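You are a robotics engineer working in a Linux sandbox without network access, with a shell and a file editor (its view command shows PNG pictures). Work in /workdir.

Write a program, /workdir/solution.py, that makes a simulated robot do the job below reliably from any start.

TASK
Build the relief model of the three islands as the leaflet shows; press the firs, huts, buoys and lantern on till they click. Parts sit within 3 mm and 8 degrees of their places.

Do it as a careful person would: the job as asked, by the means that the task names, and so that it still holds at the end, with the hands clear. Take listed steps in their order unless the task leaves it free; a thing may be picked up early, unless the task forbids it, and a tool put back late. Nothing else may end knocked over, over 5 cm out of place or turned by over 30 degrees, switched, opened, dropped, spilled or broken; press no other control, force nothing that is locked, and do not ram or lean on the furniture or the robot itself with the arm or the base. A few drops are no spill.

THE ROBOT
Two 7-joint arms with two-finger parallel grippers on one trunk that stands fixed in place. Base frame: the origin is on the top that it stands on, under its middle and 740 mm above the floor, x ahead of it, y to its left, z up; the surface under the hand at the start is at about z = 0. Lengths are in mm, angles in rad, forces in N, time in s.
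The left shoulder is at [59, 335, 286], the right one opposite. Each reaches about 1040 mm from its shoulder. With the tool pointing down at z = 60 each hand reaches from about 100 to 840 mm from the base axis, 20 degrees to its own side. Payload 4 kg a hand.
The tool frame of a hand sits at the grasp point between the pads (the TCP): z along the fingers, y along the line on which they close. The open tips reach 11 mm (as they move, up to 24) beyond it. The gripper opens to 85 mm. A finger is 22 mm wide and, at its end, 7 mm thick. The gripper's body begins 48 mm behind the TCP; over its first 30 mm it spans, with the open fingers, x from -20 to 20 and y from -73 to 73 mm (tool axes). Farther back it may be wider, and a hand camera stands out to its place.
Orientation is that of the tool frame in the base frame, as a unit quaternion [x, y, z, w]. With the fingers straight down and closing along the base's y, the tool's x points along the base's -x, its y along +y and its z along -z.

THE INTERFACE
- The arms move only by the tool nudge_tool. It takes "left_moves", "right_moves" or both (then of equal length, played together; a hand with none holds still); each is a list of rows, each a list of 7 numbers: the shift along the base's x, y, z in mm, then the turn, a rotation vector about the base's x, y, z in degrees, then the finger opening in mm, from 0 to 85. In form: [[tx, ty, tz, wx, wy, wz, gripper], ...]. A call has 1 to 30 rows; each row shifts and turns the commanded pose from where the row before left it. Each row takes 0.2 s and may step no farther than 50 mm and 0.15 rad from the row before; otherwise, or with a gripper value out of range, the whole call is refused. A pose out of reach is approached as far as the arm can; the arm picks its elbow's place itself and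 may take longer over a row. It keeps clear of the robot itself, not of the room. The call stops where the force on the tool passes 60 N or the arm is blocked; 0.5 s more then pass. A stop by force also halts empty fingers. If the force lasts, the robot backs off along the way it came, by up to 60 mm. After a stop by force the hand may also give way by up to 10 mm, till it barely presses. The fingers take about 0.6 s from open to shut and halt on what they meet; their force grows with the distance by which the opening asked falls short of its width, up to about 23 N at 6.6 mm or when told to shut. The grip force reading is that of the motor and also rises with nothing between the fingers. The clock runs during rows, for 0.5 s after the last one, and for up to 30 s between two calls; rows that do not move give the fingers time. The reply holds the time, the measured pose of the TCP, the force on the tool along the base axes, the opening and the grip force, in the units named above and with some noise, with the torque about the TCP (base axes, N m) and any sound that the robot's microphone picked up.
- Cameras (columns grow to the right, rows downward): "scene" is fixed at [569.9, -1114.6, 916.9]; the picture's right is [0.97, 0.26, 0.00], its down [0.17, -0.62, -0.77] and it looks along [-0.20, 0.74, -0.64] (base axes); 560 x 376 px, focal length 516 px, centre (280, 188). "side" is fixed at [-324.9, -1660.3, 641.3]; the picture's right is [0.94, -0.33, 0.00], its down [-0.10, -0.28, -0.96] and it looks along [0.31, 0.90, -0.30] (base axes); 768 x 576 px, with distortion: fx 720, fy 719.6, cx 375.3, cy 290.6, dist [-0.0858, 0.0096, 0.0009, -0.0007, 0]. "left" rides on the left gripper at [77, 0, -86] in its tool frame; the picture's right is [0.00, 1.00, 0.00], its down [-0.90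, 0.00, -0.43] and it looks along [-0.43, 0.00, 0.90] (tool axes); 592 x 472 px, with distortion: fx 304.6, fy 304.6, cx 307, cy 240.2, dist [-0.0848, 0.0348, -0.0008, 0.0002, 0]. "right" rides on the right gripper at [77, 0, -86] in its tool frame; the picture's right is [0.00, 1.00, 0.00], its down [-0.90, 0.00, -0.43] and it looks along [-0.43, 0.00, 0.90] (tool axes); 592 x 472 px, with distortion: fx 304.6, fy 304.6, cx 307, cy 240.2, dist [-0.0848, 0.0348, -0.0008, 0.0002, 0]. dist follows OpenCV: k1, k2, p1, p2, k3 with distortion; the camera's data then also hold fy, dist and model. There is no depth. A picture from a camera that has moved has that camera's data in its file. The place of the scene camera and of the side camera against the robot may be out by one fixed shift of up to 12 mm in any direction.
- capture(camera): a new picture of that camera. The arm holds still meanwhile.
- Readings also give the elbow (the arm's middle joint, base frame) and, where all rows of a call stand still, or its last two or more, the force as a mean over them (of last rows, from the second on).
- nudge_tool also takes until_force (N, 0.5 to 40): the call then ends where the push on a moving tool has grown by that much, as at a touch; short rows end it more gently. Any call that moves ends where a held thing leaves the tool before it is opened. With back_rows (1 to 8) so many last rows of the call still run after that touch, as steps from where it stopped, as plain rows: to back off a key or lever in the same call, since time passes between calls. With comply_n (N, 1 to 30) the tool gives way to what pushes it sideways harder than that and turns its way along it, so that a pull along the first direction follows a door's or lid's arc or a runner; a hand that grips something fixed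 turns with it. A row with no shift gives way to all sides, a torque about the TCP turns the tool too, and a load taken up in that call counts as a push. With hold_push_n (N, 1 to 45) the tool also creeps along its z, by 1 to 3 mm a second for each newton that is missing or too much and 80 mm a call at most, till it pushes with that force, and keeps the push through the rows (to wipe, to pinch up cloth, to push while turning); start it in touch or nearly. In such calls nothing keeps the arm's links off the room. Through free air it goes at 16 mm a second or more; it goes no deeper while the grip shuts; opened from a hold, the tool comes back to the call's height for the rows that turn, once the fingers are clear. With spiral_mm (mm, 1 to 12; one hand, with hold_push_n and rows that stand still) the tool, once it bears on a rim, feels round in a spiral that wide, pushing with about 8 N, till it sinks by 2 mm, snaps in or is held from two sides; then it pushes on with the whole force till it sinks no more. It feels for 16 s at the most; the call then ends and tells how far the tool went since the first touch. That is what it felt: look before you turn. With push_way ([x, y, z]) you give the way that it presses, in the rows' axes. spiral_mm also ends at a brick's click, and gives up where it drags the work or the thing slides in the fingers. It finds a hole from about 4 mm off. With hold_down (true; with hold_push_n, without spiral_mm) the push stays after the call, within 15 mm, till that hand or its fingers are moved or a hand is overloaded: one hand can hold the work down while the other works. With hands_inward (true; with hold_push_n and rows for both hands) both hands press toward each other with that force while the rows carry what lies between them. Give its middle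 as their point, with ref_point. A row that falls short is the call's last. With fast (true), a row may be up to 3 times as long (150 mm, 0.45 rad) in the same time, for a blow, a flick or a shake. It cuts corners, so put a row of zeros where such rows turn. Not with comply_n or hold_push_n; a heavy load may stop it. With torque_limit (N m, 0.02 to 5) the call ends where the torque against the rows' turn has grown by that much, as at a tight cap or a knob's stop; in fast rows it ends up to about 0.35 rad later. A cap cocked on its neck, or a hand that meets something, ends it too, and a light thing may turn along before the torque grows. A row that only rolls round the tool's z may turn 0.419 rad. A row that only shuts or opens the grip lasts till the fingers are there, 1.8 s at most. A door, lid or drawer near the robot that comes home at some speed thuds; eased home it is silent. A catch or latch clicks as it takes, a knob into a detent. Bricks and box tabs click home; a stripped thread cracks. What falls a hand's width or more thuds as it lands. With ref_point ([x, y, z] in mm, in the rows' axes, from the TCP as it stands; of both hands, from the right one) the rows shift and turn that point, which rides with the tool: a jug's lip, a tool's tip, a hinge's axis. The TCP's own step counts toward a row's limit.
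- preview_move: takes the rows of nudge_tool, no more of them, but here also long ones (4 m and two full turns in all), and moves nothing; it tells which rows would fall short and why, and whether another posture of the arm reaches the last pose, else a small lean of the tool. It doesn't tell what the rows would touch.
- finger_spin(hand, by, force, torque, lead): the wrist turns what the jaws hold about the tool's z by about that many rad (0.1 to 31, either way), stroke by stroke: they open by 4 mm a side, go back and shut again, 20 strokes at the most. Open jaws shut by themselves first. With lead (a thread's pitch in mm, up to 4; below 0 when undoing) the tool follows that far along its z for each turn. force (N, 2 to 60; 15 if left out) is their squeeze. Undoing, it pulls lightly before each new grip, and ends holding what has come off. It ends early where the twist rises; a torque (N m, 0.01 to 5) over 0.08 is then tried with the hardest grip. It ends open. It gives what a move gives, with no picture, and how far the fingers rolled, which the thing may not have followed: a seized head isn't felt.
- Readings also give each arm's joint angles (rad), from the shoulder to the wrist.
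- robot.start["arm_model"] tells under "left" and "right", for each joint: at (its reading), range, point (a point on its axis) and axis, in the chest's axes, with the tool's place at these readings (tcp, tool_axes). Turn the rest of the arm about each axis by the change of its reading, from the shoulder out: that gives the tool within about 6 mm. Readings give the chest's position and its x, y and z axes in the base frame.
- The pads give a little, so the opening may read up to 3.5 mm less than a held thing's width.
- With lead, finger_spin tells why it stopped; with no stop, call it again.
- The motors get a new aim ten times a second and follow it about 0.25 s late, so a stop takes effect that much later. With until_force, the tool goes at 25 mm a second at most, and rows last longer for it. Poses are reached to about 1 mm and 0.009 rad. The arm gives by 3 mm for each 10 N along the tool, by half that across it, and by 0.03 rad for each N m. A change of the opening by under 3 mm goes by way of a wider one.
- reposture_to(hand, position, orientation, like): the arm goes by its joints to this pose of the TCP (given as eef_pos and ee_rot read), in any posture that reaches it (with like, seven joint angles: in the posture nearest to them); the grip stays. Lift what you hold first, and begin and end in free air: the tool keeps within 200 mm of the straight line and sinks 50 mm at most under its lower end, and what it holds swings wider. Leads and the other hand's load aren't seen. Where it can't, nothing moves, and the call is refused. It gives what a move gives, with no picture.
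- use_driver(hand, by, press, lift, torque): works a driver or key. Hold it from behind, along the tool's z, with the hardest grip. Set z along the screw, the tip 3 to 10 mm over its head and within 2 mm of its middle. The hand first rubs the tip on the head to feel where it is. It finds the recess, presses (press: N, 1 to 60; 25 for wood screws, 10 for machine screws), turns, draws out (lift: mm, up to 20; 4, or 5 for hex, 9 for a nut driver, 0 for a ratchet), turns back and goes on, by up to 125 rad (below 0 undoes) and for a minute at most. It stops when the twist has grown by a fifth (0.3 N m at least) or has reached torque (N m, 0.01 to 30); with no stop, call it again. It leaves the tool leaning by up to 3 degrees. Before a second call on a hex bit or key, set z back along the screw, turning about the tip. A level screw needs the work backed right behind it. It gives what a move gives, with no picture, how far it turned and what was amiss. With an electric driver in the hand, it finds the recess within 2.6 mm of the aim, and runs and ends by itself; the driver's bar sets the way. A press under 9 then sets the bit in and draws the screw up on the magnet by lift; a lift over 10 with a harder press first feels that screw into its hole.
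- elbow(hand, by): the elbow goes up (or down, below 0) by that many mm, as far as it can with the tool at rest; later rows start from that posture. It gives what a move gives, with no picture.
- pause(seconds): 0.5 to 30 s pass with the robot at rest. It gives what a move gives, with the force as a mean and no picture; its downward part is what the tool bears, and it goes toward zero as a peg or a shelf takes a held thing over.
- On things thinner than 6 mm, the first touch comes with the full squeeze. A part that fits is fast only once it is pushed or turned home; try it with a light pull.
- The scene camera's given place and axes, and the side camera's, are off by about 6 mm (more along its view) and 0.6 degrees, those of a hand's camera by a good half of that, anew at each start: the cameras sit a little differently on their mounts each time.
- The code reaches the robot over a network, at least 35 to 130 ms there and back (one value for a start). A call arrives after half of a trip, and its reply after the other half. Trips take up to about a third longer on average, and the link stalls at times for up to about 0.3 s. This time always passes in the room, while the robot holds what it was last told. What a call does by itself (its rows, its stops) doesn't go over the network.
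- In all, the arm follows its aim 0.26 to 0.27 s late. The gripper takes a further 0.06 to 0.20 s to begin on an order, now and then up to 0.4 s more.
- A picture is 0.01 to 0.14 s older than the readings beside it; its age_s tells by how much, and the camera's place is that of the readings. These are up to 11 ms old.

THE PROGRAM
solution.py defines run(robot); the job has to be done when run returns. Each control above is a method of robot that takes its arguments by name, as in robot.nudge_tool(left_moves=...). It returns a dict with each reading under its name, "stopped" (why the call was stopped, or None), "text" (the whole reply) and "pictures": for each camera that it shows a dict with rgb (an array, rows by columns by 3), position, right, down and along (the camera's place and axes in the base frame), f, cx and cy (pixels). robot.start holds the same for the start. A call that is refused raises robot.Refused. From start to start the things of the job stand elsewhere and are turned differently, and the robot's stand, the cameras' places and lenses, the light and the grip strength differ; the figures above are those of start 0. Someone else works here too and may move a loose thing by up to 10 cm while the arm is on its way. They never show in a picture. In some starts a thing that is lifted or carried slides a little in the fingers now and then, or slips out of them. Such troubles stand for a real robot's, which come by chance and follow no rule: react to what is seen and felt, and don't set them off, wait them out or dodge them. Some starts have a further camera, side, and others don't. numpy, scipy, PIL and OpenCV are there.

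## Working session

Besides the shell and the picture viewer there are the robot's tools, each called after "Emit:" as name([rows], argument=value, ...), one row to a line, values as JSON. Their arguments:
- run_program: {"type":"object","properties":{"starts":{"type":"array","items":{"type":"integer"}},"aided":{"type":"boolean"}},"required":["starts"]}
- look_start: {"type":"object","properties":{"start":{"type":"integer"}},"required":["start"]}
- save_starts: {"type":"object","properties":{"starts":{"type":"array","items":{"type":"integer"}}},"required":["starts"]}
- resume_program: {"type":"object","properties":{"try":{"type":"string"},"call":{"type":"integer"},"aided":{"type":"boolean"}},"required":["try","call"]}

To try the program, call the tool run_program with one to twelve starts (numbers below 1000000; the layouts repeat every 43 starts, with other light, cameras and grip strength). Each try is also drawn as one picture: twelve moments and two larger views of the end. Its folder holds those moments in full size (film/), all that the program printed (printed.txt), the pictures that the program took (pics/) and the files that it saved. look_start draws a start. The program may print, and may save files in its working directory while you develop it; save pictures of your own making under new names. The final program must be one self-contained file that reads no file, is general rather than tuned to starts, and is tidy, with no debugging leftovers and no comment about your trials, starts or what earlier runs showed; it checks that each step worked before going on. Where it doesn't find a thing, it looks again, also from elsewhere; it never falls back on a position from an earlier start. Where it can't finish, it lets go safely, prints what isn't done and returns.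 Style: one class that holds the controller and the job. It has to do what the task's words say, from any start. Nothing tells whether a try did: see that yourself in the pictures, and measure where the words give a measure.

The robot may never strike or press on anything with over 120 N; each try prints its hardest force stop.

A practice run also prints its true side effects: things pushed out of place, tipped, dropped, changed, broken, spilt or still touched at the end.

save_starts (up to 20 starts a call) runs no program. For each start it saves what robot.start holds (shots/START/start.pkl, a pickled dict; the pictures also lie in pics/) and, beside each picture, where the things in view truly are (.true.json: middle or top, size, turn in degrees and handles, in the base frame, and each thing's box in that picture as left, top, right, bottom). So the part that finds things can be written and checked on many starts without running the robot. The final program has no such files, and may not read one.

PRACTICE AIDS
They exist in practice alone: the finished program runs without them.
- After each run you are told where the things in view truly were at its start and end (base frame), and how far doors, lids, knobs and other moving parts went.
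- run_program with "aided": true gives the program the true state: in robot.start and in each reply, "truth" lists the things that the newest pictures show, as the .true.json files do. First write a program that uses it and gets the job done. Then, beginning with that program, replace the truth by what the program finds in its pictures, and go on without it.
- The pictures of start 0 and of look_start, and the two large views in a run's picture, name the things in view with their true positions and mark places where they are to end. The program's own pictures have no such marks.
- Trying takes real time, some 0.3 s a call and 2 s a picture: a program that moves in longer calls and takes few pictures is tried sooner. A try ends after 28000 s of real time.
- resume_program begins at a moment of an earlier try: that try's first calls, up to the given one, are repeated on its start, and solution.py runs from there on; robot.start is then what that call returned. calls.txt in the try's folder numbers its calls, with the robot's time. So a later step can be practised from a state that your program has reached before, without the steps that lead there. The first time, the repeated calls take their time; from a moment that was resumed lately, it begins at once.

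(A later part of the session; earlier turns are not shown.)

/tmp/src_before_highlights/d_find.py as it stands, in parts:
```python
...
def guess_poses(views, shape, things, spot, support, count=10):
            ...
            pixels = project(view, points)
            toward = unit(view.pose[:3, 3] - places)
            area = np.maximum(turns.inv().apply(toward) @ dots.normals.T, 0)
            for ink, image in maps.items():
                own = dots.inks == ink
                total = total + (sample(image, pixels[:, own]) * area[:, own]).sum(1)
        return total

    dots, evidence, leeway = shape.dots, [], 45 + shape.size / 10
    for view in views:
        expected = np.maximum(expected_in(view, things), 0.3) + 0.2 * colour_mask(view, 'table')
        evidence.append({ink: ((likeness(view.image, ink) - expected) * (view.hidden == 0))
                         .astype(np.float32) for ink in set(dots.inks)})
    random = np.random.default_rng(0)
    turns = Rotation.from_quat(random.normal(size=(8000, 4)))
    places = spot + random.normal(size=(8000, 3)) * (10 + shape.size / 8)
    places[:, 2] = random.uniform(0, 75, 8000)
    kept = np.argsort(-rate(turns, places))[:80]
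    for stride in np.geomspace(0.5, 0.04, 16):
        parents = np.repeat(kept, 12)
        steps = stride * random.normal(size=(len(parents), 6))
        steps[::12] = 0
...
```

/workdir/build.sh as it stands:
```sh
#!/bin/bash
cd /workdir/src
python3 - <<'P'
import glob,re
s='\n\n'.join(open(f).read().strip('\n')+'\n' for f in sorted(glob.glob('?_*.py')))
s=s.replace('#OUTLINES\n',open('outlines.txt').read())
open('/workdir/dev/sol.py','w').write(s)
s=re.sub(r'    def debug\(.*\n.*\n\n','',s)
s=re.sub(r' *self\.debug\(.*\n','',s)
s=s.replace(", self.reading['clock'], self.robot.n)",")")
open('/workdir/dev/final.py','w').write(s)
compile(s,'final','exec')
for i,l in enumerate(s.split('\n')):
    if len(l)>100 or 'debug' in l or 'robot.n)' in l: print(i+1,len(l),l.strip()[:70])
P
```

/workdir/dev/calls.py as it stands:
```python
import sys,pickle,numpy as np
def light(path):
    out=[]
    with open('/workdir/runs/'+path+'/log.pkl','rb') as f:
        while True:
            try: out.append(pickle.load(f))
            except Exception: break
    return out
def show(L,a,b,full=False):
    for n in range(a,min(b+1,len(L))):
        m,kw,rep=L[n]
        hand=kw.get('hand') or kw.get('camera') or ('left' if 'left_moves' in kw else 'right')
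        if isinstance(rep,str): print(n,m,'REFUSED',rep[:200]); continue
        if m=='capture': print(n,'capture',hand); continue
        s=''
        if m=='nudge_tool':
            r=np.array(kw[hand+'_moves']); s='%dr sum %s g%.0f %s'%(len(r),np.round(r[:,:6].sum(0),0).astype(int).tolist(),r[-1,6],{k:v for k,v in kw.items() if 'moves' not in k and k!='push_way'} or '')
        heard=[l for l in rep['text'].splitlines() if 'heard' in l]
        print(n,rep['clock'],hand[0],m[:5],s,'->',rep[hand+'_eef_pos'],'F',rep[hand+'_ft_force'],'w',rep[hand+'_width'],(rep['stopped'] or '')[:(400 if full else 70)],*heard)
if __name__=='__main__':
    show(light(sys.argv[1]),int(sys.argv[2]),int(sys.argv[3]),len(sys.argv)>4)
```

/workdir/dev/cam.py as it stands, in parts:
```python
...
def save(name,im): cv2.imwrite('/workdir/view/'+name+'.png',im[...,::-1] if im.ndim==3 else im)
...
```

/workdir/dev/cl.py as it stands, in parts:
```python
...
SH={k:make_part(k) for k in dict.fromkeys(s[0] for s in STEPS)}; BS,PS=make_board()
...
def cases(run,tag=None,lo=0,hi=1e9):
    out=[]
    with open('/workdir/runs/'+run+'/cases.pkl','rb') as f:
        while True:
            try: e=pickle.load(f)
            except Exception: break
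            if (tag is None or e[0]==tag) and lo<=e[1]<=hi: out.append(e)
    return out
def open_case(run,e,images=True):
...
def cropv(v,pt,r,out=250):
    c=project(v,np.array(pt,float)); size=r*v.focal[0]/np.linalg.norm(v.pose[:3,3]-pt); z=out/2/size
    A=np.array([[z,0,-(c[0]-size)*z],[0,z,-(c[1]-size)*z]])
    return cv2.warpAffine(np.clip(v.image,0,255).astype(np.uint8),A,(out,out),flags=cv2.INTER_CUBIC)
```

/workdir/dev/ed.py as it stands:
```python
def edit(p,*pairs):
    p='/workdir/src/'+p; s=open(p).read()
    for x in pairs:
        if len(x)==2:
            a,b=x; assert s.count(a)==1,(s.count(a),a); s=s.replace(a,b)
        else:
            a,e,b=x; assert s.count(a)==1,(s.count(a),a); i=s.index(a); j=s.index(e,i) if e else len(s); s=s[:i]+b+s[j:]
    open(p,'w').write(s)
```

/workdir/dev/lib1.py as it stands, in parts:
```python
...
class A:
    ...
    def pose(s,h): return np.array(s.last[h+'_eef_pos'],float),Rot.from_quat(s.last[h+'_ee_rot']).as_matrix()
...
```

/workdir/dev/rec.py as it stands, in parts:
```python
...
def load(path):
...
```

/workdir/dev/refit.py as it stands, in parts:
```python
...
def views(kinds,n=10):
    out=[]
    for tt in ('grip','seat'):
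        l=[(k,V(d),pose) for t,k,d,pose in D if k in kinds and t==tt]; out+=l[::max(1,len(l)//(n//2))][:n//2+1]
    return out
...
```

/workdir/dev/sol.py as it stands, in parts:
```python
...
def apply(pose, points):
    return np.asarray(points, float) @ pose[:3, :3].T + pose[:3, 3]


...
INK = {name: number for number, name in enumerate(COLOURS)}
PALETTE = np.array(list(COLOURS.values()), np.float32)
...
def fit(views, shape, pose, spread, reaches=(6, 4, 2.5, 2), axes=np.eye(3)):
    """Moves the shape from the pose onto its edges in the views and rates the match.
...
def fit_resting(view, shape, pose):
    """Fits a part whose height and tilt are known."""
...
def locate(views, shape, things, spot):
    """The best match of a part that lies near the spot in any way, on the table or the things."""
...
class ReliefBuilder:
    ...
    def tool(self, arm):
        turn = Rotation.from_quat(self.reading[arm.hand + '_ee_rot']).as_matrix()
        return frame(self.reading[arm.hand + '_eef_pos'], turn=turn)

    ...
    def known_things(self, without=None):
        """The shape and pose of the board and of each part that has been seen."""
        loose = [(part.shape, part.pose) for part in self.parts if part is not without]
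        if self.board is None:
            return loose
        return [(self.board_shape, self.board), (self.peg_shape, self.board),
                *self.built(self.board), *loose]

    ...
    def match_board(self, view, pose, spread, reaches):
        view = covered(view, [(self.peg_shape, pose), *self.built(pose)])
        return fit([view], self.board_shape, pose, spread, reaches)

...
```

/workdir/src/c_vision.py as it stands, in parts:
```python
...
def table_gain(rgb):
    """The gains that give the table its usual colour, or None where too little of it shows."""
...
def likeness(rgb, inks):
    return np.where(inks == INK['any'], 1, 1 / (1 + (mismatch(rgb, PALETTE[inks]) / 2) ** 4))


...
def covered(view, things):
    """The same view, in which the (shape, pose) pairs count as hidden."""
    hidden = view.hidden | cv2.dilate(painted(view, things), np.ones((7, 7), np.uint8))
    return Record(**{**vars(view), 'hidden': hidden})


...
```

View /workdir/view/a.png

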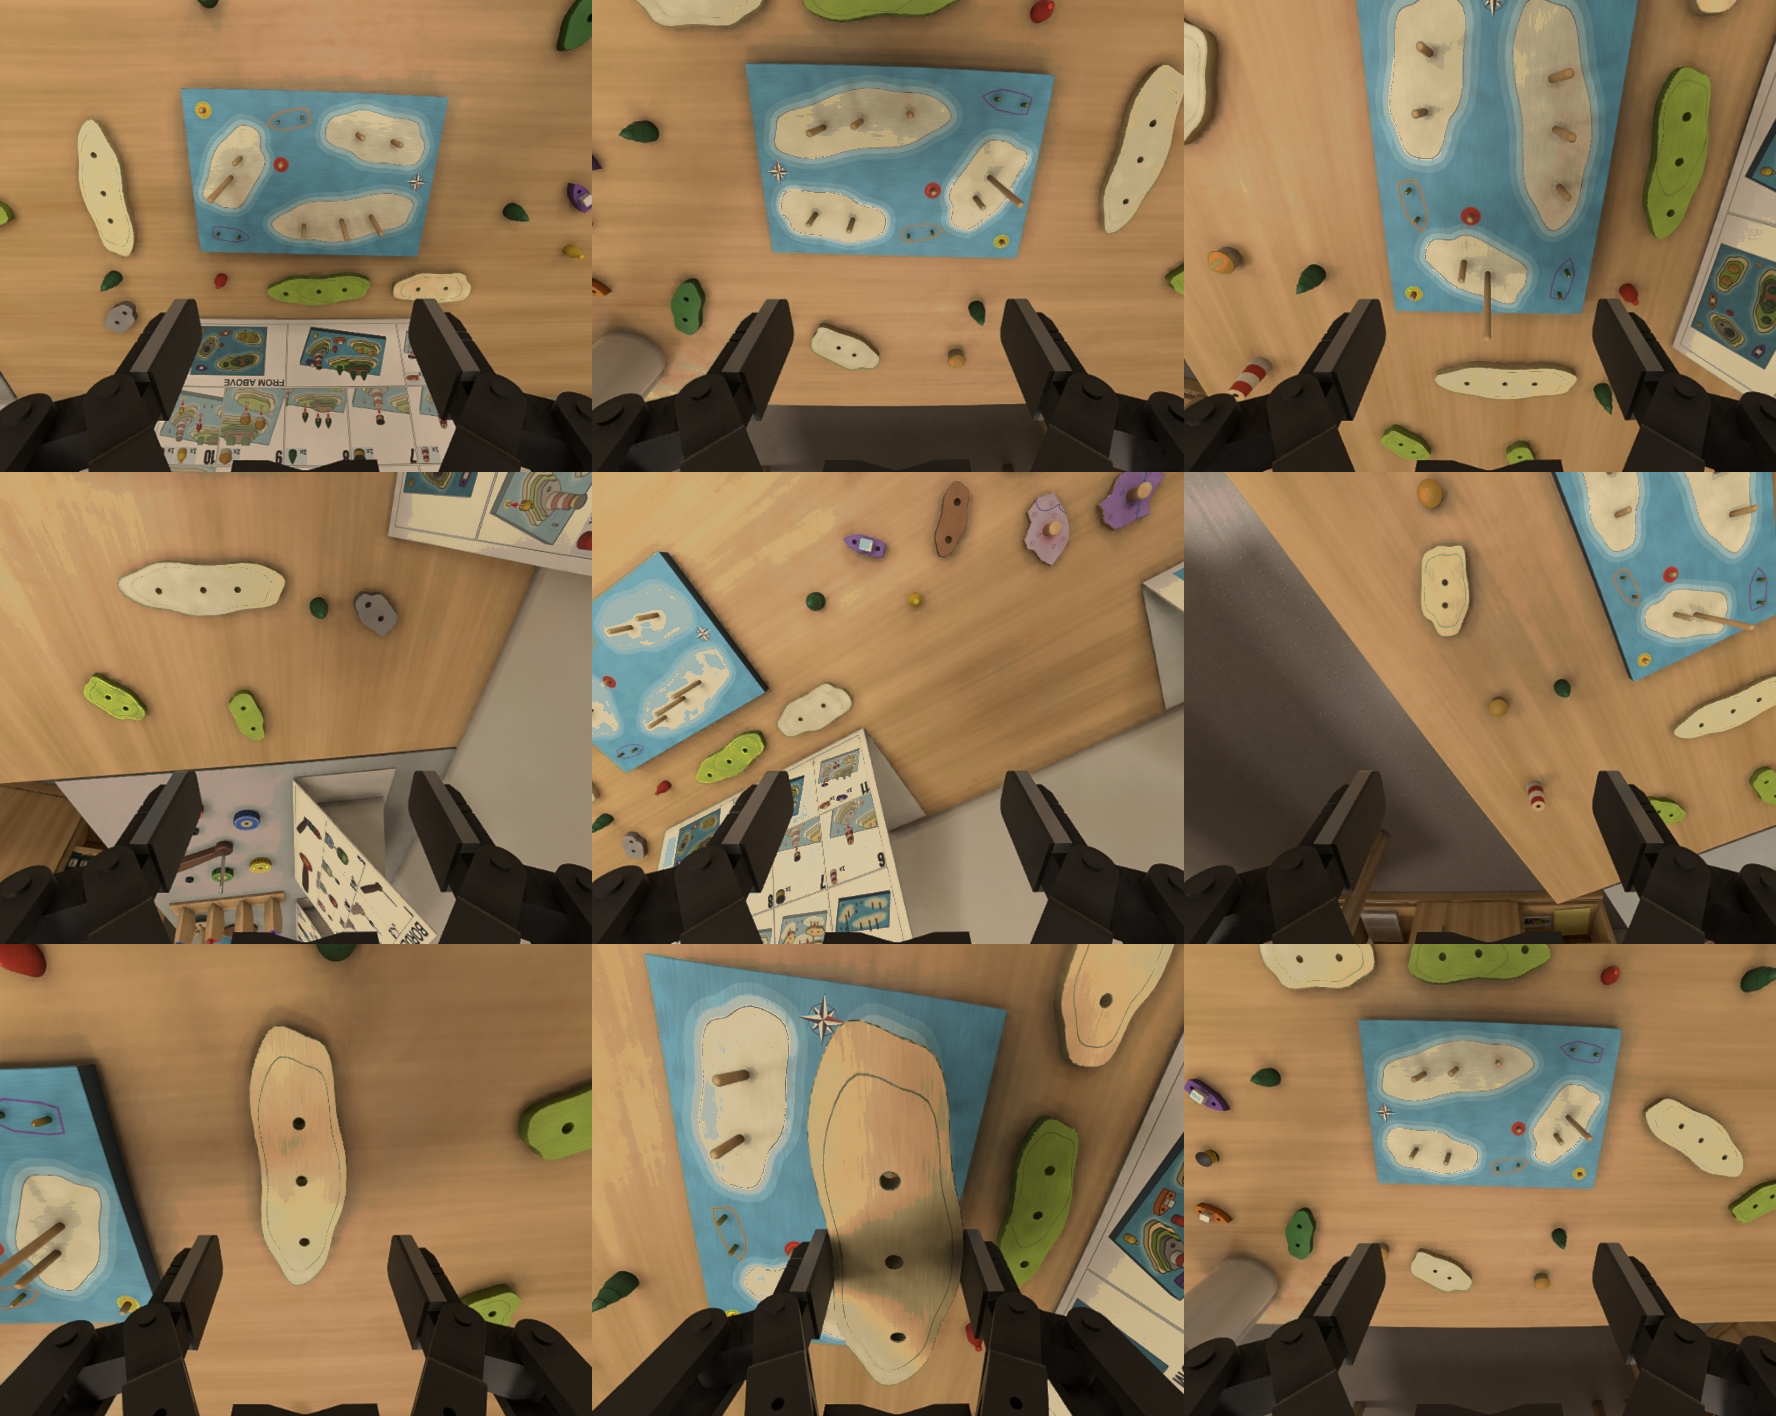

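View /workdir/view/b.png

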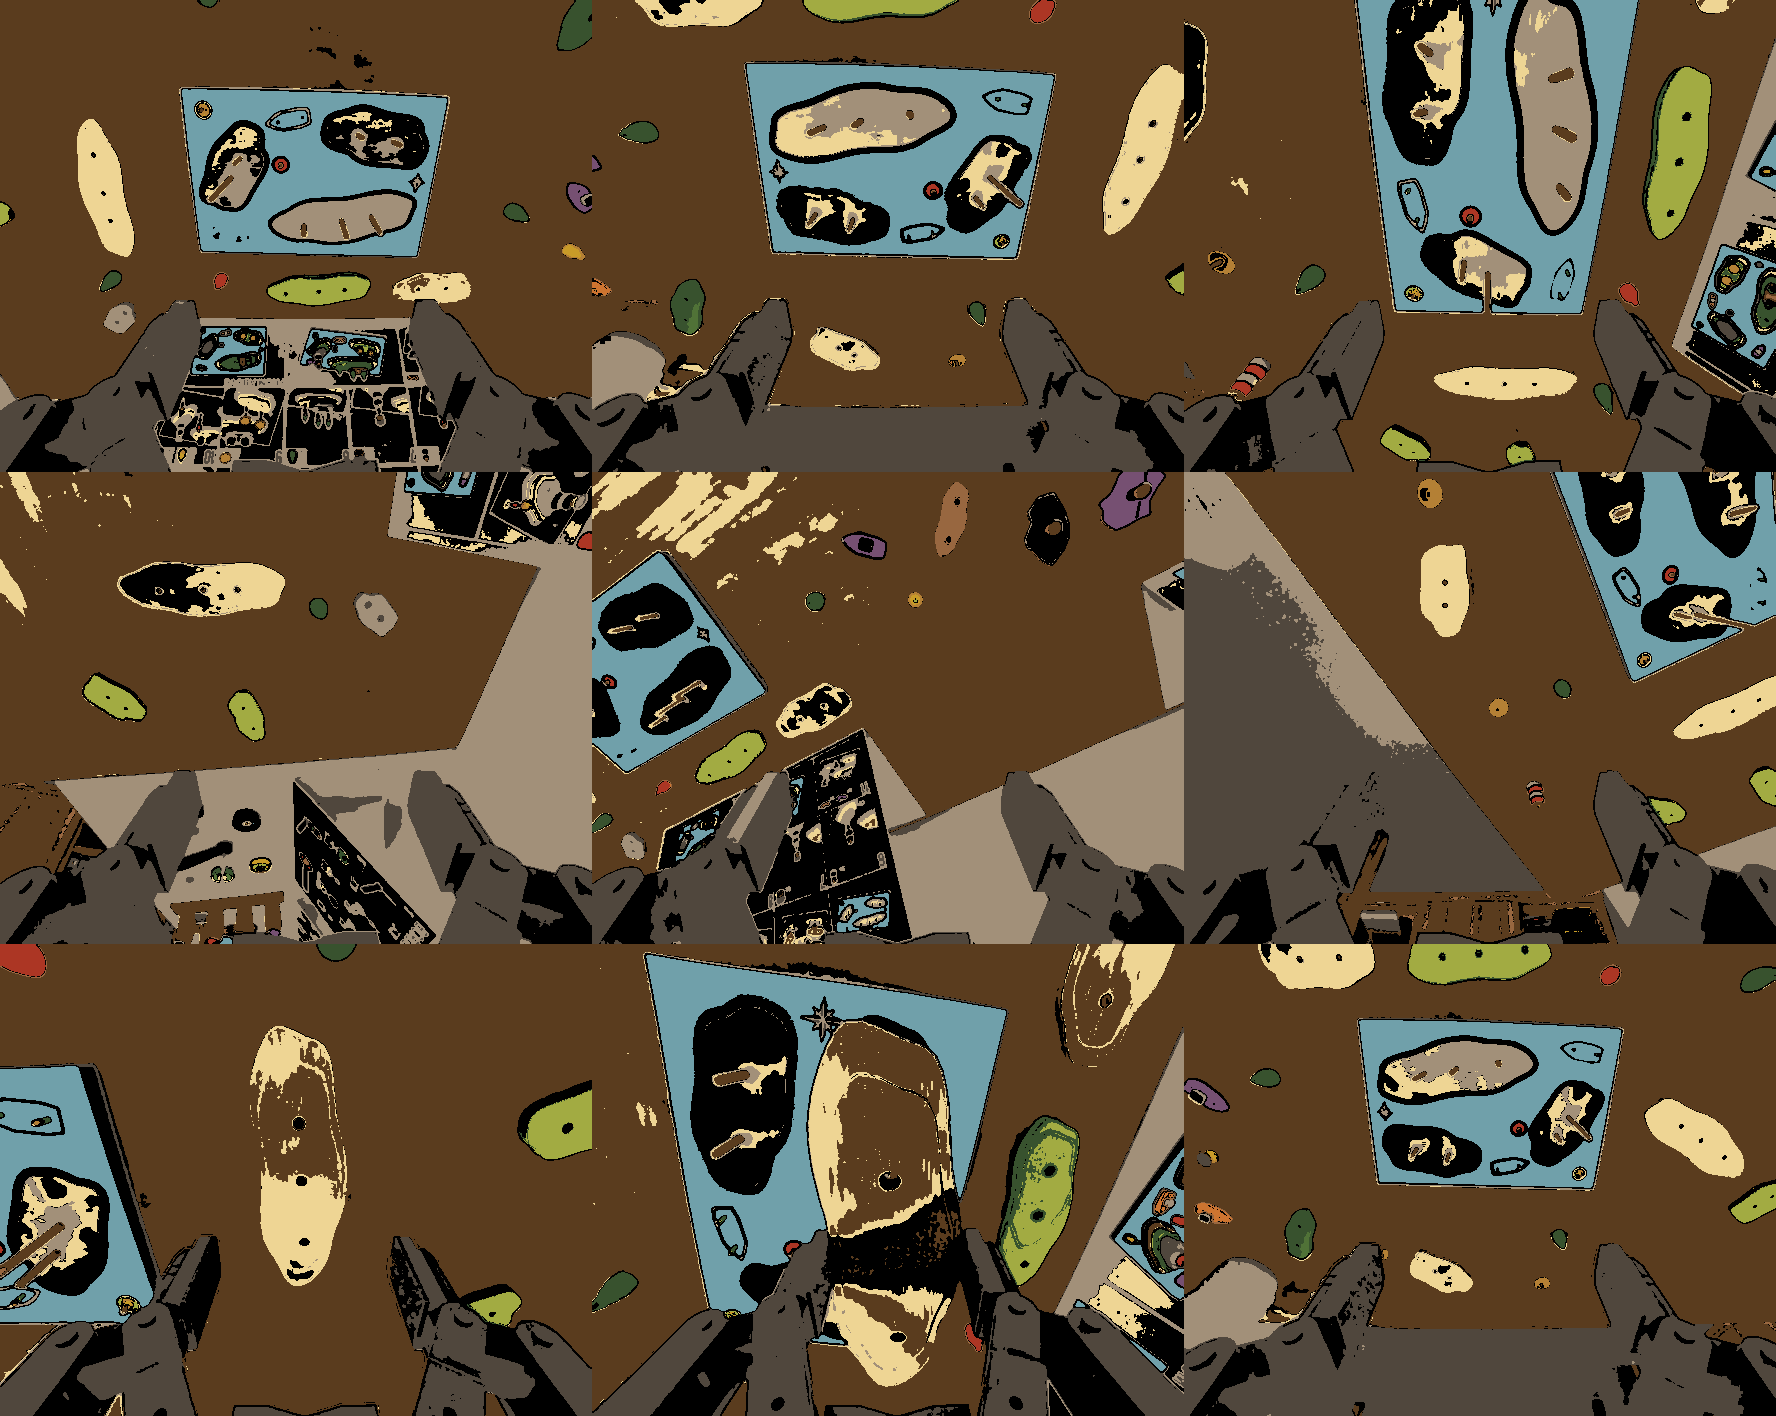

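```bash
cd /workdir/dev; cat > t4.py <<'P'
from cl import *
import collections
run='029_start227'
C=cases(run); print(collections.Counter(e[0] for e in C))
U=np.array([.68,.71,.732])
def rv(v,fn):
    g=table_gain(v.raw); e=1 if g is None else np.clip((g/U).mean(),.87,1.15)
    w=Record(**vars(v)); vars(w).pop('hues',None)
    if fn is None: w.image=(v.raw*v.gain).astype(np.float32); return w
    w.image=(v.raw*U*e).astype(np.float32); c=v.raw>251; gl=c.any(2); w.image[gl]=fn(w.image[gl],c[gl]); return w
def mk(names,sh=.06,ss=.2):
    PAL=PALETTE[[INK[n] for n in names]]
    def f(rgb,clipped):
        excess, cut = np.log((rgb[:, None] + 1) / PAL), clipped[:, None]
        shade = (excess * ~cut).sum(2, keepdims=True) / np.maximum((~cut).sum(2, keepdims=True), 1)
        misfit = np.where(cut, np.maximum(excess - shade, 0), excess - shade)
        cost = ((misfit / sh) ** 2).sum(2, keepdims=True) + (shade / ss) ** 2
        weights = np.exp(cost.min(1, keepdims=True) - cost)
        lack = (np.maximum(shade - excess, 0) * weights).sum(1) / weights.sum(1)
        return rgb * np.exp(lack * clipped)
    return f
B=['table','sand','beach','meadow','yellow','orange','sea','thatch']
V={'old':None,'all':mk(list(INK)[1:]),'few':mk(B),'few.04':mk(B,.04,.25),'nobeach':mk([n for n in B if n!='beach'])}
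if __name__=='__main__':
  print(list(V))
  for e in C:
    if e[0] not in('confirm','grip','seen'): continue
    b,d=open_case(run,e); out=[]
    for n,fn in V.items():
        v=rv(d.views[0],fn)
        if e[0]=='confirm': s=[fit_resting(v,d.part.shape,d.part.pose).score]; k=d.part.kind
        elif e[0]=='grip':
            a=[a for a in b.arms if a.hand==d.hand][0]; k=a.load.kind; p=v.tool@a.load.pose
            s=[fit([v],a.load.shape,p,(1,.5,.08,.01,.01,3),(8,5,3,2)).score, b.match_board(covered(v,[(a.load.shape,p)]),b.board,(4,4,.01,.01,.01,2),(8,4,2.5,2)).score]
        else:
            st=b.steps[d.step]; k=st.kind; p=b.board@st.seat
            s=[fit([v],SH[k],p,(.3,.3,4,.5,.5,.5)).score,b.match_board(covered(v,[(SH[k],p)]),b.board,(4,4,.01,.01,.01,2),(8,4,2.5,2)).score]
        out.append('/'.join('%.2f'%x for x in s))
    print(e[0],e[1],k.ljust(14),'  '.join(out))
P
python3 t4.py
```

```text
Counter({'locate': 231, 'stock': 109, 'choose': 28, 'confirm': 27, 'grip': 19, 'seen': 17, 'down': 5})
['old', 'all', 'few', 'few.04', 'nobeach']
confirm 27 long sand      0.67  0.91  0.93  0.93  0.92
grip 33 long sand      0.50/0.41  0.68/0.62  0.70/0.59  0.71/0.59  0.70/0.55
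confirm 44 long sand      0.78  0.92  0.94  0.95  0.94
grip 50 long sand      0.63/0.62  0.80/0.80  0.81/0.72  0.81/0.72  0.80/0.65
seen 58 long sand      0.60/0.64  0.87/0.82  0.89/0.77  0.90/0.77  0.89/0.72
confirm 932 oval sand      0.67  0.86  0.88  0.88  0.88
confirm 1178 oval sand      0.74  0.80  0.83  0.83  0.82
confirm 1195 oval sand      0.49  0.84  0.85  0.84  0.85
confirm 1683 round sand     0.84  0.80  0.81  0.81  0.80
confirm 1703 round sand     0.77  0.91  0.96  0.97  0.96
grip 1709 round sand     0.81/0.97  0.84/0.97  0.84/0.97  0.84/0.97  0.84/0.97
seen 1717 round sand     0.90/0.88  0.90/0.91  0.92/0.91  0.94/0.91  0.91/0.91
confirm 1720 long meadow    0.85  0.83  0.83  0.84  0.83
grip 1726 long meadow    0.79/0.82  0.79/0.87  0.79/0.87  0.79/0.86  0.79/0.85
seen 1734 long meadow    0.82/0.78  0.81/0.89  0.82/0.87  0.82/0.87  0.82/0.85
confirm 1738 round meadow   0.92  0.91  0.91  0.91  0.91
grip 1745 round meadow   0.82/0.73  0.83/0.87  0.82/0.86  0.82/0.86  0.82/0.83
seen 1756 round meadow   0.80/0.86  0.80/0.95  0.81/0.95  0.79/0.95  0.79/0.92
seen 1764 round meadow   0.80/0.72  0.75/0.83  0.76/0.83  0.75/0.83  0.76/0.80
confirm 1767 round rock     0.86  0.87  0.87  0.87  0.87
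grip 1773 round rock     0.86/0.91  0.86/0.91  0.86/0.91  0.86/0.91  0.86/0.91
seen 1781 round rock     0.86/0.93  0.87/0.93  0.87/0.93  0.87/0.93  0.87/0.93
confirm 1783 long forest    0.75  0.76  0.76  0.76  0.76
grip 1789 long forest    0.64/0.75  0.66/0.86  0.66/0.82  0.66/0.82  0.66/0.79
grip 1800 long forest    0.81/0.77  0.82/0.87  0.82/0.86  0.82/0.86  0.82/0.83
grip 1811 long forest    0.77/0.77  0.77/0.87  0.77/0.87  0.77/0.86  0.77/0.83
seen 1819 long forest    0.69/0.74  0.69/0.88  0.69/0.85  0.69/0.85  0.69/0.82
confirm 1822 long hilltop   0.90  0.90  0.90  0.90  0.90
grip 1828 long hilltop   0.82/0.70  0.83/0.85  0.83/0.81  0.81/0.81  0.83/0.79
seen 1836 long hilltop   0.69/0.73  0.68/0.87  0.68/0.84  0.68/0.84  0.68/0.81
confirm 1840 tower          0.89  0.89  0.89  0.89  0.89
grip 1847 tower          0.88/0.81  0.85/0.89  0.86/0.86  0.86/0.87  0.86/0.84
seen 1855 tower          0.78/0.90  0.78/0.94  0.78/0.94  0.78/0.94  0.78/0.92
confirm 1858 lantern        0.95  0.96  0.96  0.96  0.96
grip 1865 lantern        0.79/0.78  0.82/0.91  0.82/0.90  0.82/0.90  0.82/0.87
seen 1873 lantern        0.93/0.71  0.93/0.82  0.93/0.81  0.93/0.82  0.93/0.78
confirm 1875 fir            0.92  0.93  0.93  0.93  0.93
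confirm 1896 fir            0.93  0.93  0.93  0.93  0.93
confirm 1908 fir            0.93  0.94  0.94  0.94  0.94
grip 1914 fir            0.80/0.76  0.79/0.80  0.79/0.78  0.79/0.78  0.79/0.78
seen 1922 fir            0.91/0.75  0.93/0.81  0.93/0.78  0.93/0.79  0.93/0.77
confirm 1925 fir            0.90  0.91  0.91  0.91  0.91
grip 1931 fir            0.66/0.68  0.65/0.77  0.65/0.74  0.65/0.75  0.65/0.71
seen 1939 fir            0.88/0.66  0.90/0.74  0.90/0.74  0.90/0.75  0.90/0.71
confirm 1942 fir            0.87  0.89  0.89  0.89  0.89
grip 1948 fir            0.78/0.69  0.77/0.80  0.77/0.77  0.77/0.77  0.78/0.72
seen 1956 fir            0.85/0.75  0.85/0.91  0.85/0.87  0.85/0.88  0.85/0.84
confirm 1959 yellow buoy    0.89  0.90  0.90  0.90  0.90
confirm 1981 yellow buoy    0.74  0.75  0.74  0.75  0.74
confirm 1992 yellow buoy    0.92  0.92  0.92  0.92  0.92
grip 1998 yellow buoy    0.84/0.68  0.84/0.83  0.84/0.83  0.84/0.83  0.84/0.83
seen 2006 yellow buoy    0.84/0.83  0.85/0.89  0.85/0.89  0.85/0.89  0.85/0.89
confirm 2012 red buoy       0.90  0.93  0.91  0.91  0.91
grip 2018 red buoy       0.80/0.89  0.79/0.90  0.79/0.90  0.79/0.90  0.79/0.89
seen 2026 red buoy       0.68/0.89  0.67/0.90  0.67/0.90  0.67/0.90  0.67/0.90
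confirm 2032 purple boat    0.87  0.86  0.86  0.86  0.85
confirm 2147 purple boat    0.84  0.84  0.84  0.84  0.81
grip 2154 purple boat    0.66/0.87  0.64/0.88  0.63/0.89  0.63/0.89  0.63/0.89
seen 2162 purple boat    0.78/0.60  0.79/0.91  0.79/0.92  0.79/0.92  0.78/0.92
confirm 2166 orange boat    0.64  0.81  0.80  0.79  0.71
confirm 2177 orange boat    0.90  0.91  0.91  0.91  0.91
grip 2184 orange boat    0.69/0.93  0.69/0.93  0.69/0.93  0.69/0.94  0.71/0.93
seen 2192 orange boat    0.78/0.94  0.79/0.95  0.79/0.95  0.79/0.95  0.78/0.95
```

```bash
cd /workdir/runs; grep -n "STEP hut" -A200 029_start225/trace.txt | cut -c1-130 | awk 'NR<=45'; echo ...; grep -n "Setback\|INJECT" 029_start225/trace.txt; grep -n examine 029_start225/trace.txt | tail -8; for s in 230 234 223; do echo $s; grep -n "Setback\|INJECT" 029_start$s/trace.txt; done
```

```text
205:    STEP hut 908.20 431
206-    confirm 0.85 1.00 [ 0.3  2.2 -0. ] 0.77
207-    plan right seat 4.21 [-6.1  0.  28.3] 30.00 30.00 [ 165.5 -313.8   13.4] 0.95
208-    pick [ 0.4 -0.2 -0.2] -1.20
209-    INJECT [ 284.8 -278.5   99.1]
210-Setback: the hut left the fingers. 926.9 441
211-    board 0.96 0.32 [-0.7  1.3] 0.10
212-    examine [ 328.8 -198.4   18. ] 0.32 1.00 [ 361.  -214.3   22.4] 80.55
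213-    examine [247.1 256.9  18. ] 0.17 1.00 [241.9 271.5   9.4] 29.15
214-    board 0.91 0.22 [0.5 0.1] -0.10
215-    examine [ 264.  -341.6   18. ] 0.12 1.00 [ 225.9 -314.6   15.7] 160.22
216-    board 0.96 0.20 [-0.2 -0. ] -0.01
217-    examine [ 138.5 -309.8   18. ] 0.24 1.00 [  96.6 -352.3    7.9] 112.30
218-    board 0.94 0.26 [0.8 0.1] 0.02
219-    examine [ 532.5 -328.7   18. ] 0.20 1.00 [ 553.2 -315.7   14.6] 74.54
220-    examine [  -2.2 -368.7   18. ] 0.14 1.00 [  15.8 -342.9   14.8] 116.84
221-    examine [ -37.6 -341.4   18. ] 0.12 1.00 [ -85.  -376.2   11. ] 135.83
222-    board 0.86 0.37 [-2.1  0.1] 0.00
223-    examine [ -44.1 -175.    18. ] 0.11 1.00 [ -94.9 -195.     9.4] 133.98
224-    examine [ 126.4 -380.8   18. ] 0.28 1.00 [ 105.3 -347.4   11.6] 163.25
225-    examine [ 522.9 -395.1   18. ] 0.17 1.00 [ 551.2 -375.7   14.4] 91.89
226-    examine [350.9 184.5  18. ] 0.24 1.00 [362.5 211.8  11.4] 16.30
227-    examine [735.5  10.1  18. ] 0.03 1.00 [758.    2.9   3.7] 123.12
228-    examine [551.1 275.6  18. ] 0.21 1.00 [578.3 288.3  15. ] 114.35
229-    examine [320.3 204.   18. ] 0.24 1.00 [351.6 190.3   7.8] 1.78
230-    examine [ 249.4 -174.5   18. ] 0.19 1.00 [ 268.9 -170.2   10.5] 144.69
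231-    examine [ 232.4 -448.5   18. ] 0.16 1.00 [ 264.7 -473.9   13.8] 157.84
232-    examine [  82.5 -248.7   18. ] 0.17 1.00 [  37.1 -291.9   10.5] 131.72
233-    examine [  12.6 -283.5   18. ] 0.13 1.00 [  11.7 -313.7   15. ] 170.40
234-    examine [ 303.7 -157.1   18. ] 0.18 1.00 [ 289.9 -168.8   11. ] 163.99
235-    confirm 0.77 1.00 [-1.3 -0.1 -0. ] 0.75
236-    plan right seat 1.45 [-1.8  0.  27.2] 7.00 7.00 [ 368.6 -674.3   13.4] 0.95
237-    pick [0.  0.1 0.5] -0.50
238-    grip 0.90 [-0.2  0.2  0.1] 0.90 [-0.3  0.2  0.1] 0.36 0.00
239-    board 0.79 0.26 [1.  0.2] 0.12
240-    feel [-0.3 -0.1  0.1] [-7.8 -1.9  6. ] (np.False_, np.False_, False) [-0.5 -0.2 -2. ]
241-    low 0.41 [-0.4  0.1] [ 0.  -0.4 -0.4] heard: snap
242-    board 0.87 0.33 [-0.  -0.2] -0.03
243-    seen 0.92 1.00 [-0.2  0.   0.5]
244:    STEP hut 1593.40 681
245-    board 0.93 0.31 [ 0.1 -0.3] -0.04
246-    examine [ 328.9 -198.6   18. ] 0.32 1.00 [ 360.3 -214.3   22.1] 79.89
247-    examine [ -39.3 -386.    18. ] 0.14 1.00 [ -84.1 -428.5   15.1] 106.49
248-    examine [  11.4 -362.2   18. ] 0.19 1.00 [  15.7 -345.8    7.5] 173.73
249-    examine [244.5 258.2  18. ] 0.19 1.00 [270.  299.5  14.3] 36.75
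...
51:Setback: the round sand did not go on its pegs. 199.6 109
86:Setback: the fingers did not close on the round meadow. 334.0 177
102:    INJECT [ 334.2 -414.1  152.3]
103:Setback: the round rock left the fingers. 408.3 211
167:    INJECT [ 317.3 -558.6   44.7]
168:Setback: the fir left the fingers. 717.8 349
209:    INJECT [ 284.8 -278.5   99.1]
210:Setback: the hut left the fingers. 926.9 441
269:Setback: the hut was not found. 2266.6 906
308:Setback: the hut was not found. 3273.0 1240
303:    examine [299.9 396.7  18. ] 0.16 1.00 [285.6 382.   13.3] 134.16
304:    examine [413.9 373.8  18. ] 0.06 1.00 [412.9 369.5   8.5] 120.06
305:    examine [380.  384.4  18. ] 0.06 1.00 [407.5 373.9  12.1] 99.46
306:    examine [388.4 439.8  18. ] 0.06 1.00 [428.5 410.8  13.9] 88.56
307:    examine [419.5 522.3  18. ] 0.09 1.00 [427.8 537.7  13.6] 93.43
310:    examine [ 328.7 -198.6   18. ] 0.31 1.00 [ 361.4 -214.9   23.8] 74.19
311:    examine [ 137.6 -309.    18. ] 0.89 1.00 [ 138.4 -311.2   10.3] 130.59
316:    examine [ 344.1 -539.    18. ] 0.77 1.00 [ 352.6 -538.    13.5] 84.86
230
79:    INJECT [ 450.6 -304.6   41.2]
80:Setback: the long forest left the fingers. 381.4 174
124:    INJECT [ 250.8 -481.7   89.2]
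125:Setback: the fir left the fingers. 566.5 260
131:Setback: the fir left the fingers. 657.5 284
134:Setback: the left camera could not be calibrated. 686.4 297
158:    INJECT [ 292.1 -416.5  121. ]
159:Setback: the fir left the fingers. 912.8 368
204:    INJECT [ 263.9 -415.6  136. ]
205:Setback: the hut left the fingers. 1218.2 491
234
22:Setback: the left camera could not be calibrated. 126.1 57
26:Setback: the fingers did not close on the round sand. 148.3 66
74:    INJECT [ 167.7 -527.8  153. ]
75:Setback: the round rock left the fingers. 369.9 166
95:    INJECT [ 339.7 -296.    56.6]
96:Setback: the long forest left the fingers. 502.3 216
214:    INJECT [ 286.9 -548.1  140.3]
215:Setback: the purple boat left the fingers. 921.4 435
221:Setback: the fingers did not close on the purple boat. 980.0 454
251:    INJECT [ 239.7 -434.6   79.5]
252:Setback: the orange boat left the fingers. 1235.0 553
223
27:Setback: the round sand left the fingers. 202.5 87
31:Setback: the fingers did not close on the round sand. 239.8 104
35:Setback: the round sand left the fingers. 264.4 115
62:    INJECT [ 338.8 -215.6   86.6]
63:Setback: the oval meadow left the fingers. 370.1 167
77:Setback: the oval meadow left the fingers. 590.1 227
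96:Setback: the fingers did not close on the oval meadow. 901.4 314
102:Setback: the fingers did not close on the oval meadow. 985.0 334
264:Setback: the purple boat left the fingers. 1744.7 674
268:Setback: the purple boat left the fingers. 1789.4 692
282:    INJECT [ 343.3 -158.6  140.5]
283:Setback: the orange boat left the fingers. 1869.9 730
```

```bash
cd /workdir/dev; python3 - <<'P'
from cl import *
run='029_start225'
rows=[]
for e in cases(run,'locate'):
    b,d=open_case(run,e,False)
    if np.linalg.norm(d.spot[:2]-(138,-310))<30 or (np.linalg.norm(d.spot[:2]-(328,-198))<30 and not rows):
        b,d=open_case(run,e); print(e[1],d.spot,d.score,len(d.views),[v.hand for v in d.views],[v.n for v in d.views])
        ims=[cropv(v,d.spot,70,400) for v in d.views]
        while len(ims)<3: ims.append(0*ims[0])
        rows.append(np.hstack(ims))
save('a',np.vstack(rows))
P
python3 calls.py 029_start230 284 300; python3 calls.py 029_start234 44 60; grep -n "board\b" ../runs/029_start234/printed.txt | head -3
```

```text
453 [ 328.84 -198.42   18.  ] 0.31881409996487475 3 ['right', 'right', 'right'] [448, 451, 453]
483 [ 138.48 -309.79   18.  ] 0.23925726945370412 3 ['right', 'right', 'right'] [479, 481, 483]
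732 [ 137.72 -307.55   18.  ] 0.2695223728050524 3 ['right', 'right', 'right'] [728, 730, 732]
941 [ 141.31 -306.28   18.  ] 0.26948342080966675 3 ['right', 'right', 'right'] [937, 939, 941]
1257 [ 137.58 -309.04   18.  ] 0.8944752431975485 3 ['right', 'right', 'right'] [1253, 1255, 1257]
284 657.5 r nudge 9r sum [0, 0, 18, 0, 0, 0] g0 {'until_force': 4} -> [203.6, -484.0, 61.1] F [0.6, -0.4, 8.4] w 0.0 stopped in row 3 (right hand): the force on the tool changed by as muc
285 659.7 r nudge 2r sum [0, 0, 0, 0, 0, 0] g9  -> [203.6, -483.8, 61.0] F [-0.6, -0.4, 0.0] w 9.7 
286 663.8 r nudge 17r sum [0, 0, 50, 0, 0, 0] g9 {'until_force': 10} -> [202.4, -483.6, 108.3] F [-0.2, -0.3, 0.1] w 9.7 
287 665.8 r nudge 2r sum [0, 0, 0, 0, 0, 0] g85  -> [202.3, -483.6, 108.3] F [0.3, 1.3, -0.8] w 85.2 
288 667.7 r repos  -> [210.7, -472.5, 227.6] F [0.1, -0.6, -0.4] w 85.2 
289 capture right
290 672.2 r repos  -> [202.3, -494.9, 119.3] F [0.0, -0.4, -0.4] w 85.2 
291 capture right
292 674.6 r repos  -> [205.1, -492.4, 119.7] F [0.9, 0.4, 0.8] w 85.2 
293 capture right
294 676.5 r repos  -> [205.0, -493.0, 179.4] F [-0.2, 0.1, -0.7] w 85.2 
295 684.9 r repos  -> [212.4, -501.3, 178.5] F [-0.4, -0.3, -0.7] w 85.2 
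296 686.4 r repos  -> [212.1, -501.3, 117.9] F [0.1, -0.4, 0.3] w 85.2 
297 capture right
298 718.9 r nudge 9r sum [0, 0, 10, 0, 0, 0] g85 {'until_force': 10} -> [212.9, -501.5, 128.6] F [-0.4, 0.7, -0.6] w 85.2 
299 747.8 r nudge 2r sum [0, 0, 0, 0, 0, 0] g30  -> [212.7, -501.4, 128.4] F [0.4, -0.4, 0.2] w 30.8 
300 751.6 r repos  -> [204.9, -483.2, 129.8] F [-0.4, 0.3, 0.0] w 30.8 
44 101.3 r repos  -> [472.4, -369.9, 37.5] F [-0.6, 0.4, -1.1] w 68.2 
45 103.7 r nudge 9r sum [0, 0, -15, 0, 0, 0] g68 {'until_force': 4} -> [472.1, -369.7, 22.4] F [-0.4, 0.0, -0.2] w 68.2 
46 105.1 r nudge 2r sum [0, 0, 0, 0, 0, 0] g0  -> [472.8, -370.6, 22.6] F [0.1, -0.5, -0.5] w 51.4 
47 107.5 r nudge 9r sum [0, 0, 12, 0, 0, 0] g0 {'until_force': 10} -> [472.5, -370.1, 35.1] F [-0.4, -0.2, -0.3] w 51.4 
48 112.2 r nudge 19r sum [-163, -77, 59, 0, 0, -72] g0  -> [310.3, -446.8, 93.3] F [-1.4, -0.1, 0.6] w 51.4 
49 capture right
50 113.4 r repos  -> [309.7, -447.4, 79.6] F [-0.1, -0.7, -0.7] w 51.4 
51 115.8 r nudge 9r sum [0, 0, -12, 0, 0, 0] g0 {'until_force': 3} -> [310.3, -447.9, 66.9] F [0.3, 0.3, -0.6] w 51.4 
52 117.2 r nudge 4r sum [0, 0, -2, 0, 0, 0] g0  -> [310.3, -447.7, 65.8] F [-0.7, -0.2, 0.0] w 51.4 
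53 118.2 r nudge 2r sum [0, 0, 2, 0, 0, 0] g0  -> [310.3, -447.5, 67.8] F [-1.1, -0.6, 0.3] w 51.4 
54 121.1 r nudge 12r sum [0, 0, -31, 0, 0, 0] g0 {'until_force': 4} -> [309.8, -447.2, 40.6] F [1.0, -0.3, 0.8] w 51.4 stopped in row 12 (right hand): the force on the tool changed by as mu
55 122.5 r nudge 2r sum [0, 0, 0, 0, 0, 0] g67  -> [309.8, -447.2, 40.5] F [0.4, 0.5, 0.2] w 68.1 
56 126.1 r nudge 15r sum [0, 0, 91, 0, 0, 0] g67  -> [309.0, -446.6, 131.5] F [-0.3, 0.0, 0.2] w 68.1 
57 capture right
58 130.2 r nudge 2r sum [0, 0, 0, 0, 0, 0] g72  -> [308.9, -446.7, 131.3] F [0.3, 0.3, 0.1] w 71.9 
59 134.8 r repos  -> [238.7, -212.6, 108.7] F [1.0, 0.1, 0.0] w 71.9 
60 139.4 r repos  -> [67.0, -158.0, 99.4] F [0.7, -0.2, -0.3] w 71.9 
```

View /workdir/view/a.png

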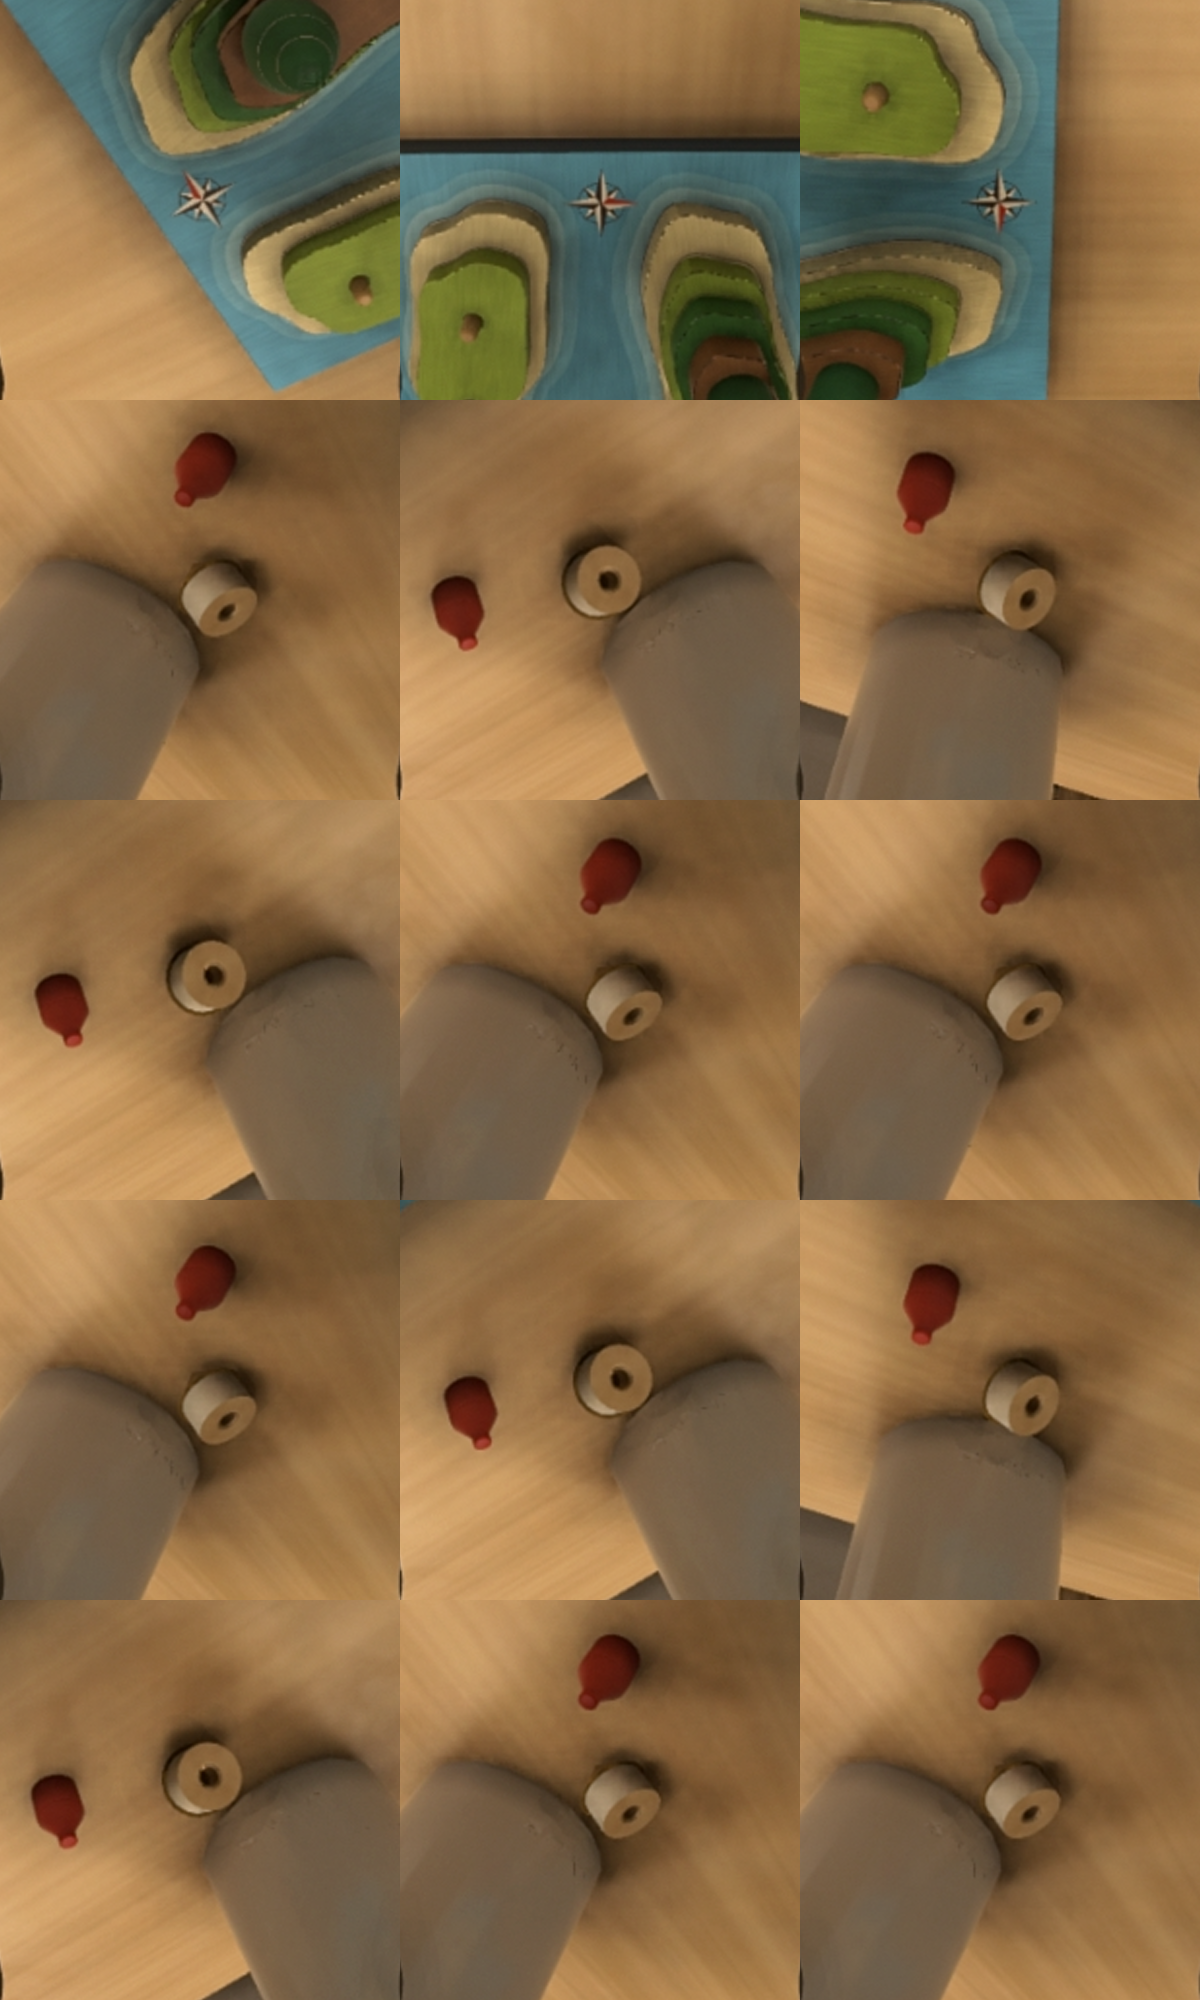

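```bash
cd /workdir/dev; cat t3.py; nproc; python3 - <<'P'
from ed import edit
edit('d_find.py',
('''        evidence.append({ink: ((likeness(view.image, ink) - expected) * (view.hidden == 0))
                         .astype(np.float32) for ink in set(dots.inks)})
''','''        evidence.append({ink: standing_out(view, likeness(view.image, ink) - expected)
                         for ink in set(dots.inks)})
'''),
('''    dots, evidence, leeway = shape.dots,''','''    def standing_out(view, gain):
        gain = (gain * (view.hidden == 0)).astype(np.float32)
        span = int(2 * shape.size * view.focal[0] / np.linalg.norm(spot - view.pose[:3, 3]))
        return gain - np.maximum(cv2.blur(gain, (span, span)), 0)

    dots, evidence, leeway = shape.dots,'''))
P
cd ..; ./build.sh
```

```text
from cl import *
import sys,glob,time
np.set_printoptions(precision=0,suppress=True)
runs=sorted(p.split('/')[-2] for p in glob.glob('../runs/*/cases.pkl'))[int(sys.argv[1])::2]
for run in runs:
    for e in cases(run,'locate'):
        try: b,d=open_case(run,e)
        except Exception as x: continue
        sh=SH[d.kind]
        old=apply(d.pose,sh.middle)
        m=sol.locate(d.views,sh,b.known_things(),d.spot)
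        print(run,e[1],d.kind,(old-d.spot)[:2],round(d.score,2),(m.middle-d.spot)[:2],round(m.score,2),'***' if abs(m.score-d.score)>.08 else '',flush=True)
2
```

```bash
cd /workdir/dev; cat > t3b.py <<'P'
from cl import *
import sys,glob,time
np.set_printoptions(precision=0,suppress=True)
runs=sorted(p.split('/')[-2] for p in glob.glob('../runs/*/cases.pkl'))[::-1][int(sys.argv[1])::2]
for run in runs:
    if '227' in run: continue
    for i,e in enumerate(cases(run,'locate')):
        try: b,d=open_case(run,e,False)
        except Exception as x: continue
        if not(d.score>.36 or '225' in run and e[1] in(483,732,941) or i%10==0): continue
        b,d=open_case(run,e)
        sh=SH[d.kind]
        old=apply(d.pose,sh.middle)
        m=sol.locate(d.views,sh,b.known_things(),d.spot)
        print(run,e[1],d.kind,(old-d.spot)[:2],round(d.score,2),(m.middle-d.spot)[:2],round(m.score,2),'***' if abs(m.score-d.score)>.08 else '',flush=True)
P
export OMP_NUM_THREADS=1 OPENBLAS_NUM_THREADS=1; (timeout 560 python3 t3b.py 0 > /tmp/t30.txt 2>&1 &  timeout 560 python3 t3b.py 1 > /tmp/t31.txt 2>&1; wait); wc -l /tmp/t3[01].txt; grep -h '\*\*\*\|Error' /tmp/t3[01].txt; tail -n1 /tmp/t3[01].txt
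```

```text
  77 /tmp/t30.txt
  99 /tmp/t31.txt
 176 total
FileNotFoundError: [Errno 2] No such file or directory: '/workdir/runs/020_start23/log.pkl'
027_start218 826 oval sand [-15.   5.] 0.24 [-60. -41.] 0.13 ***
027_start212 339 hut [-46. -22.] 0.11 [ 34. -50.] 0.25 ***
026_start206 45 long sand [173.  19.] 0.19 [20. -6.] 0.85 ***
FileNotFoundError: [Errno 2] No such file or directory: '/workdir/runs/022_start41/log.pkl'
==> /tmp/t30.txt <==
FileNotFoundError: [Errno 2] No such file or directory: '/workdir/runs/020_start23/log.pkl'

==> /tmp/t31.txt <==
FileNotFoundError: [Errno 2] No such file or directory: '/workdir/runs/022_start41/log.pkl'
```

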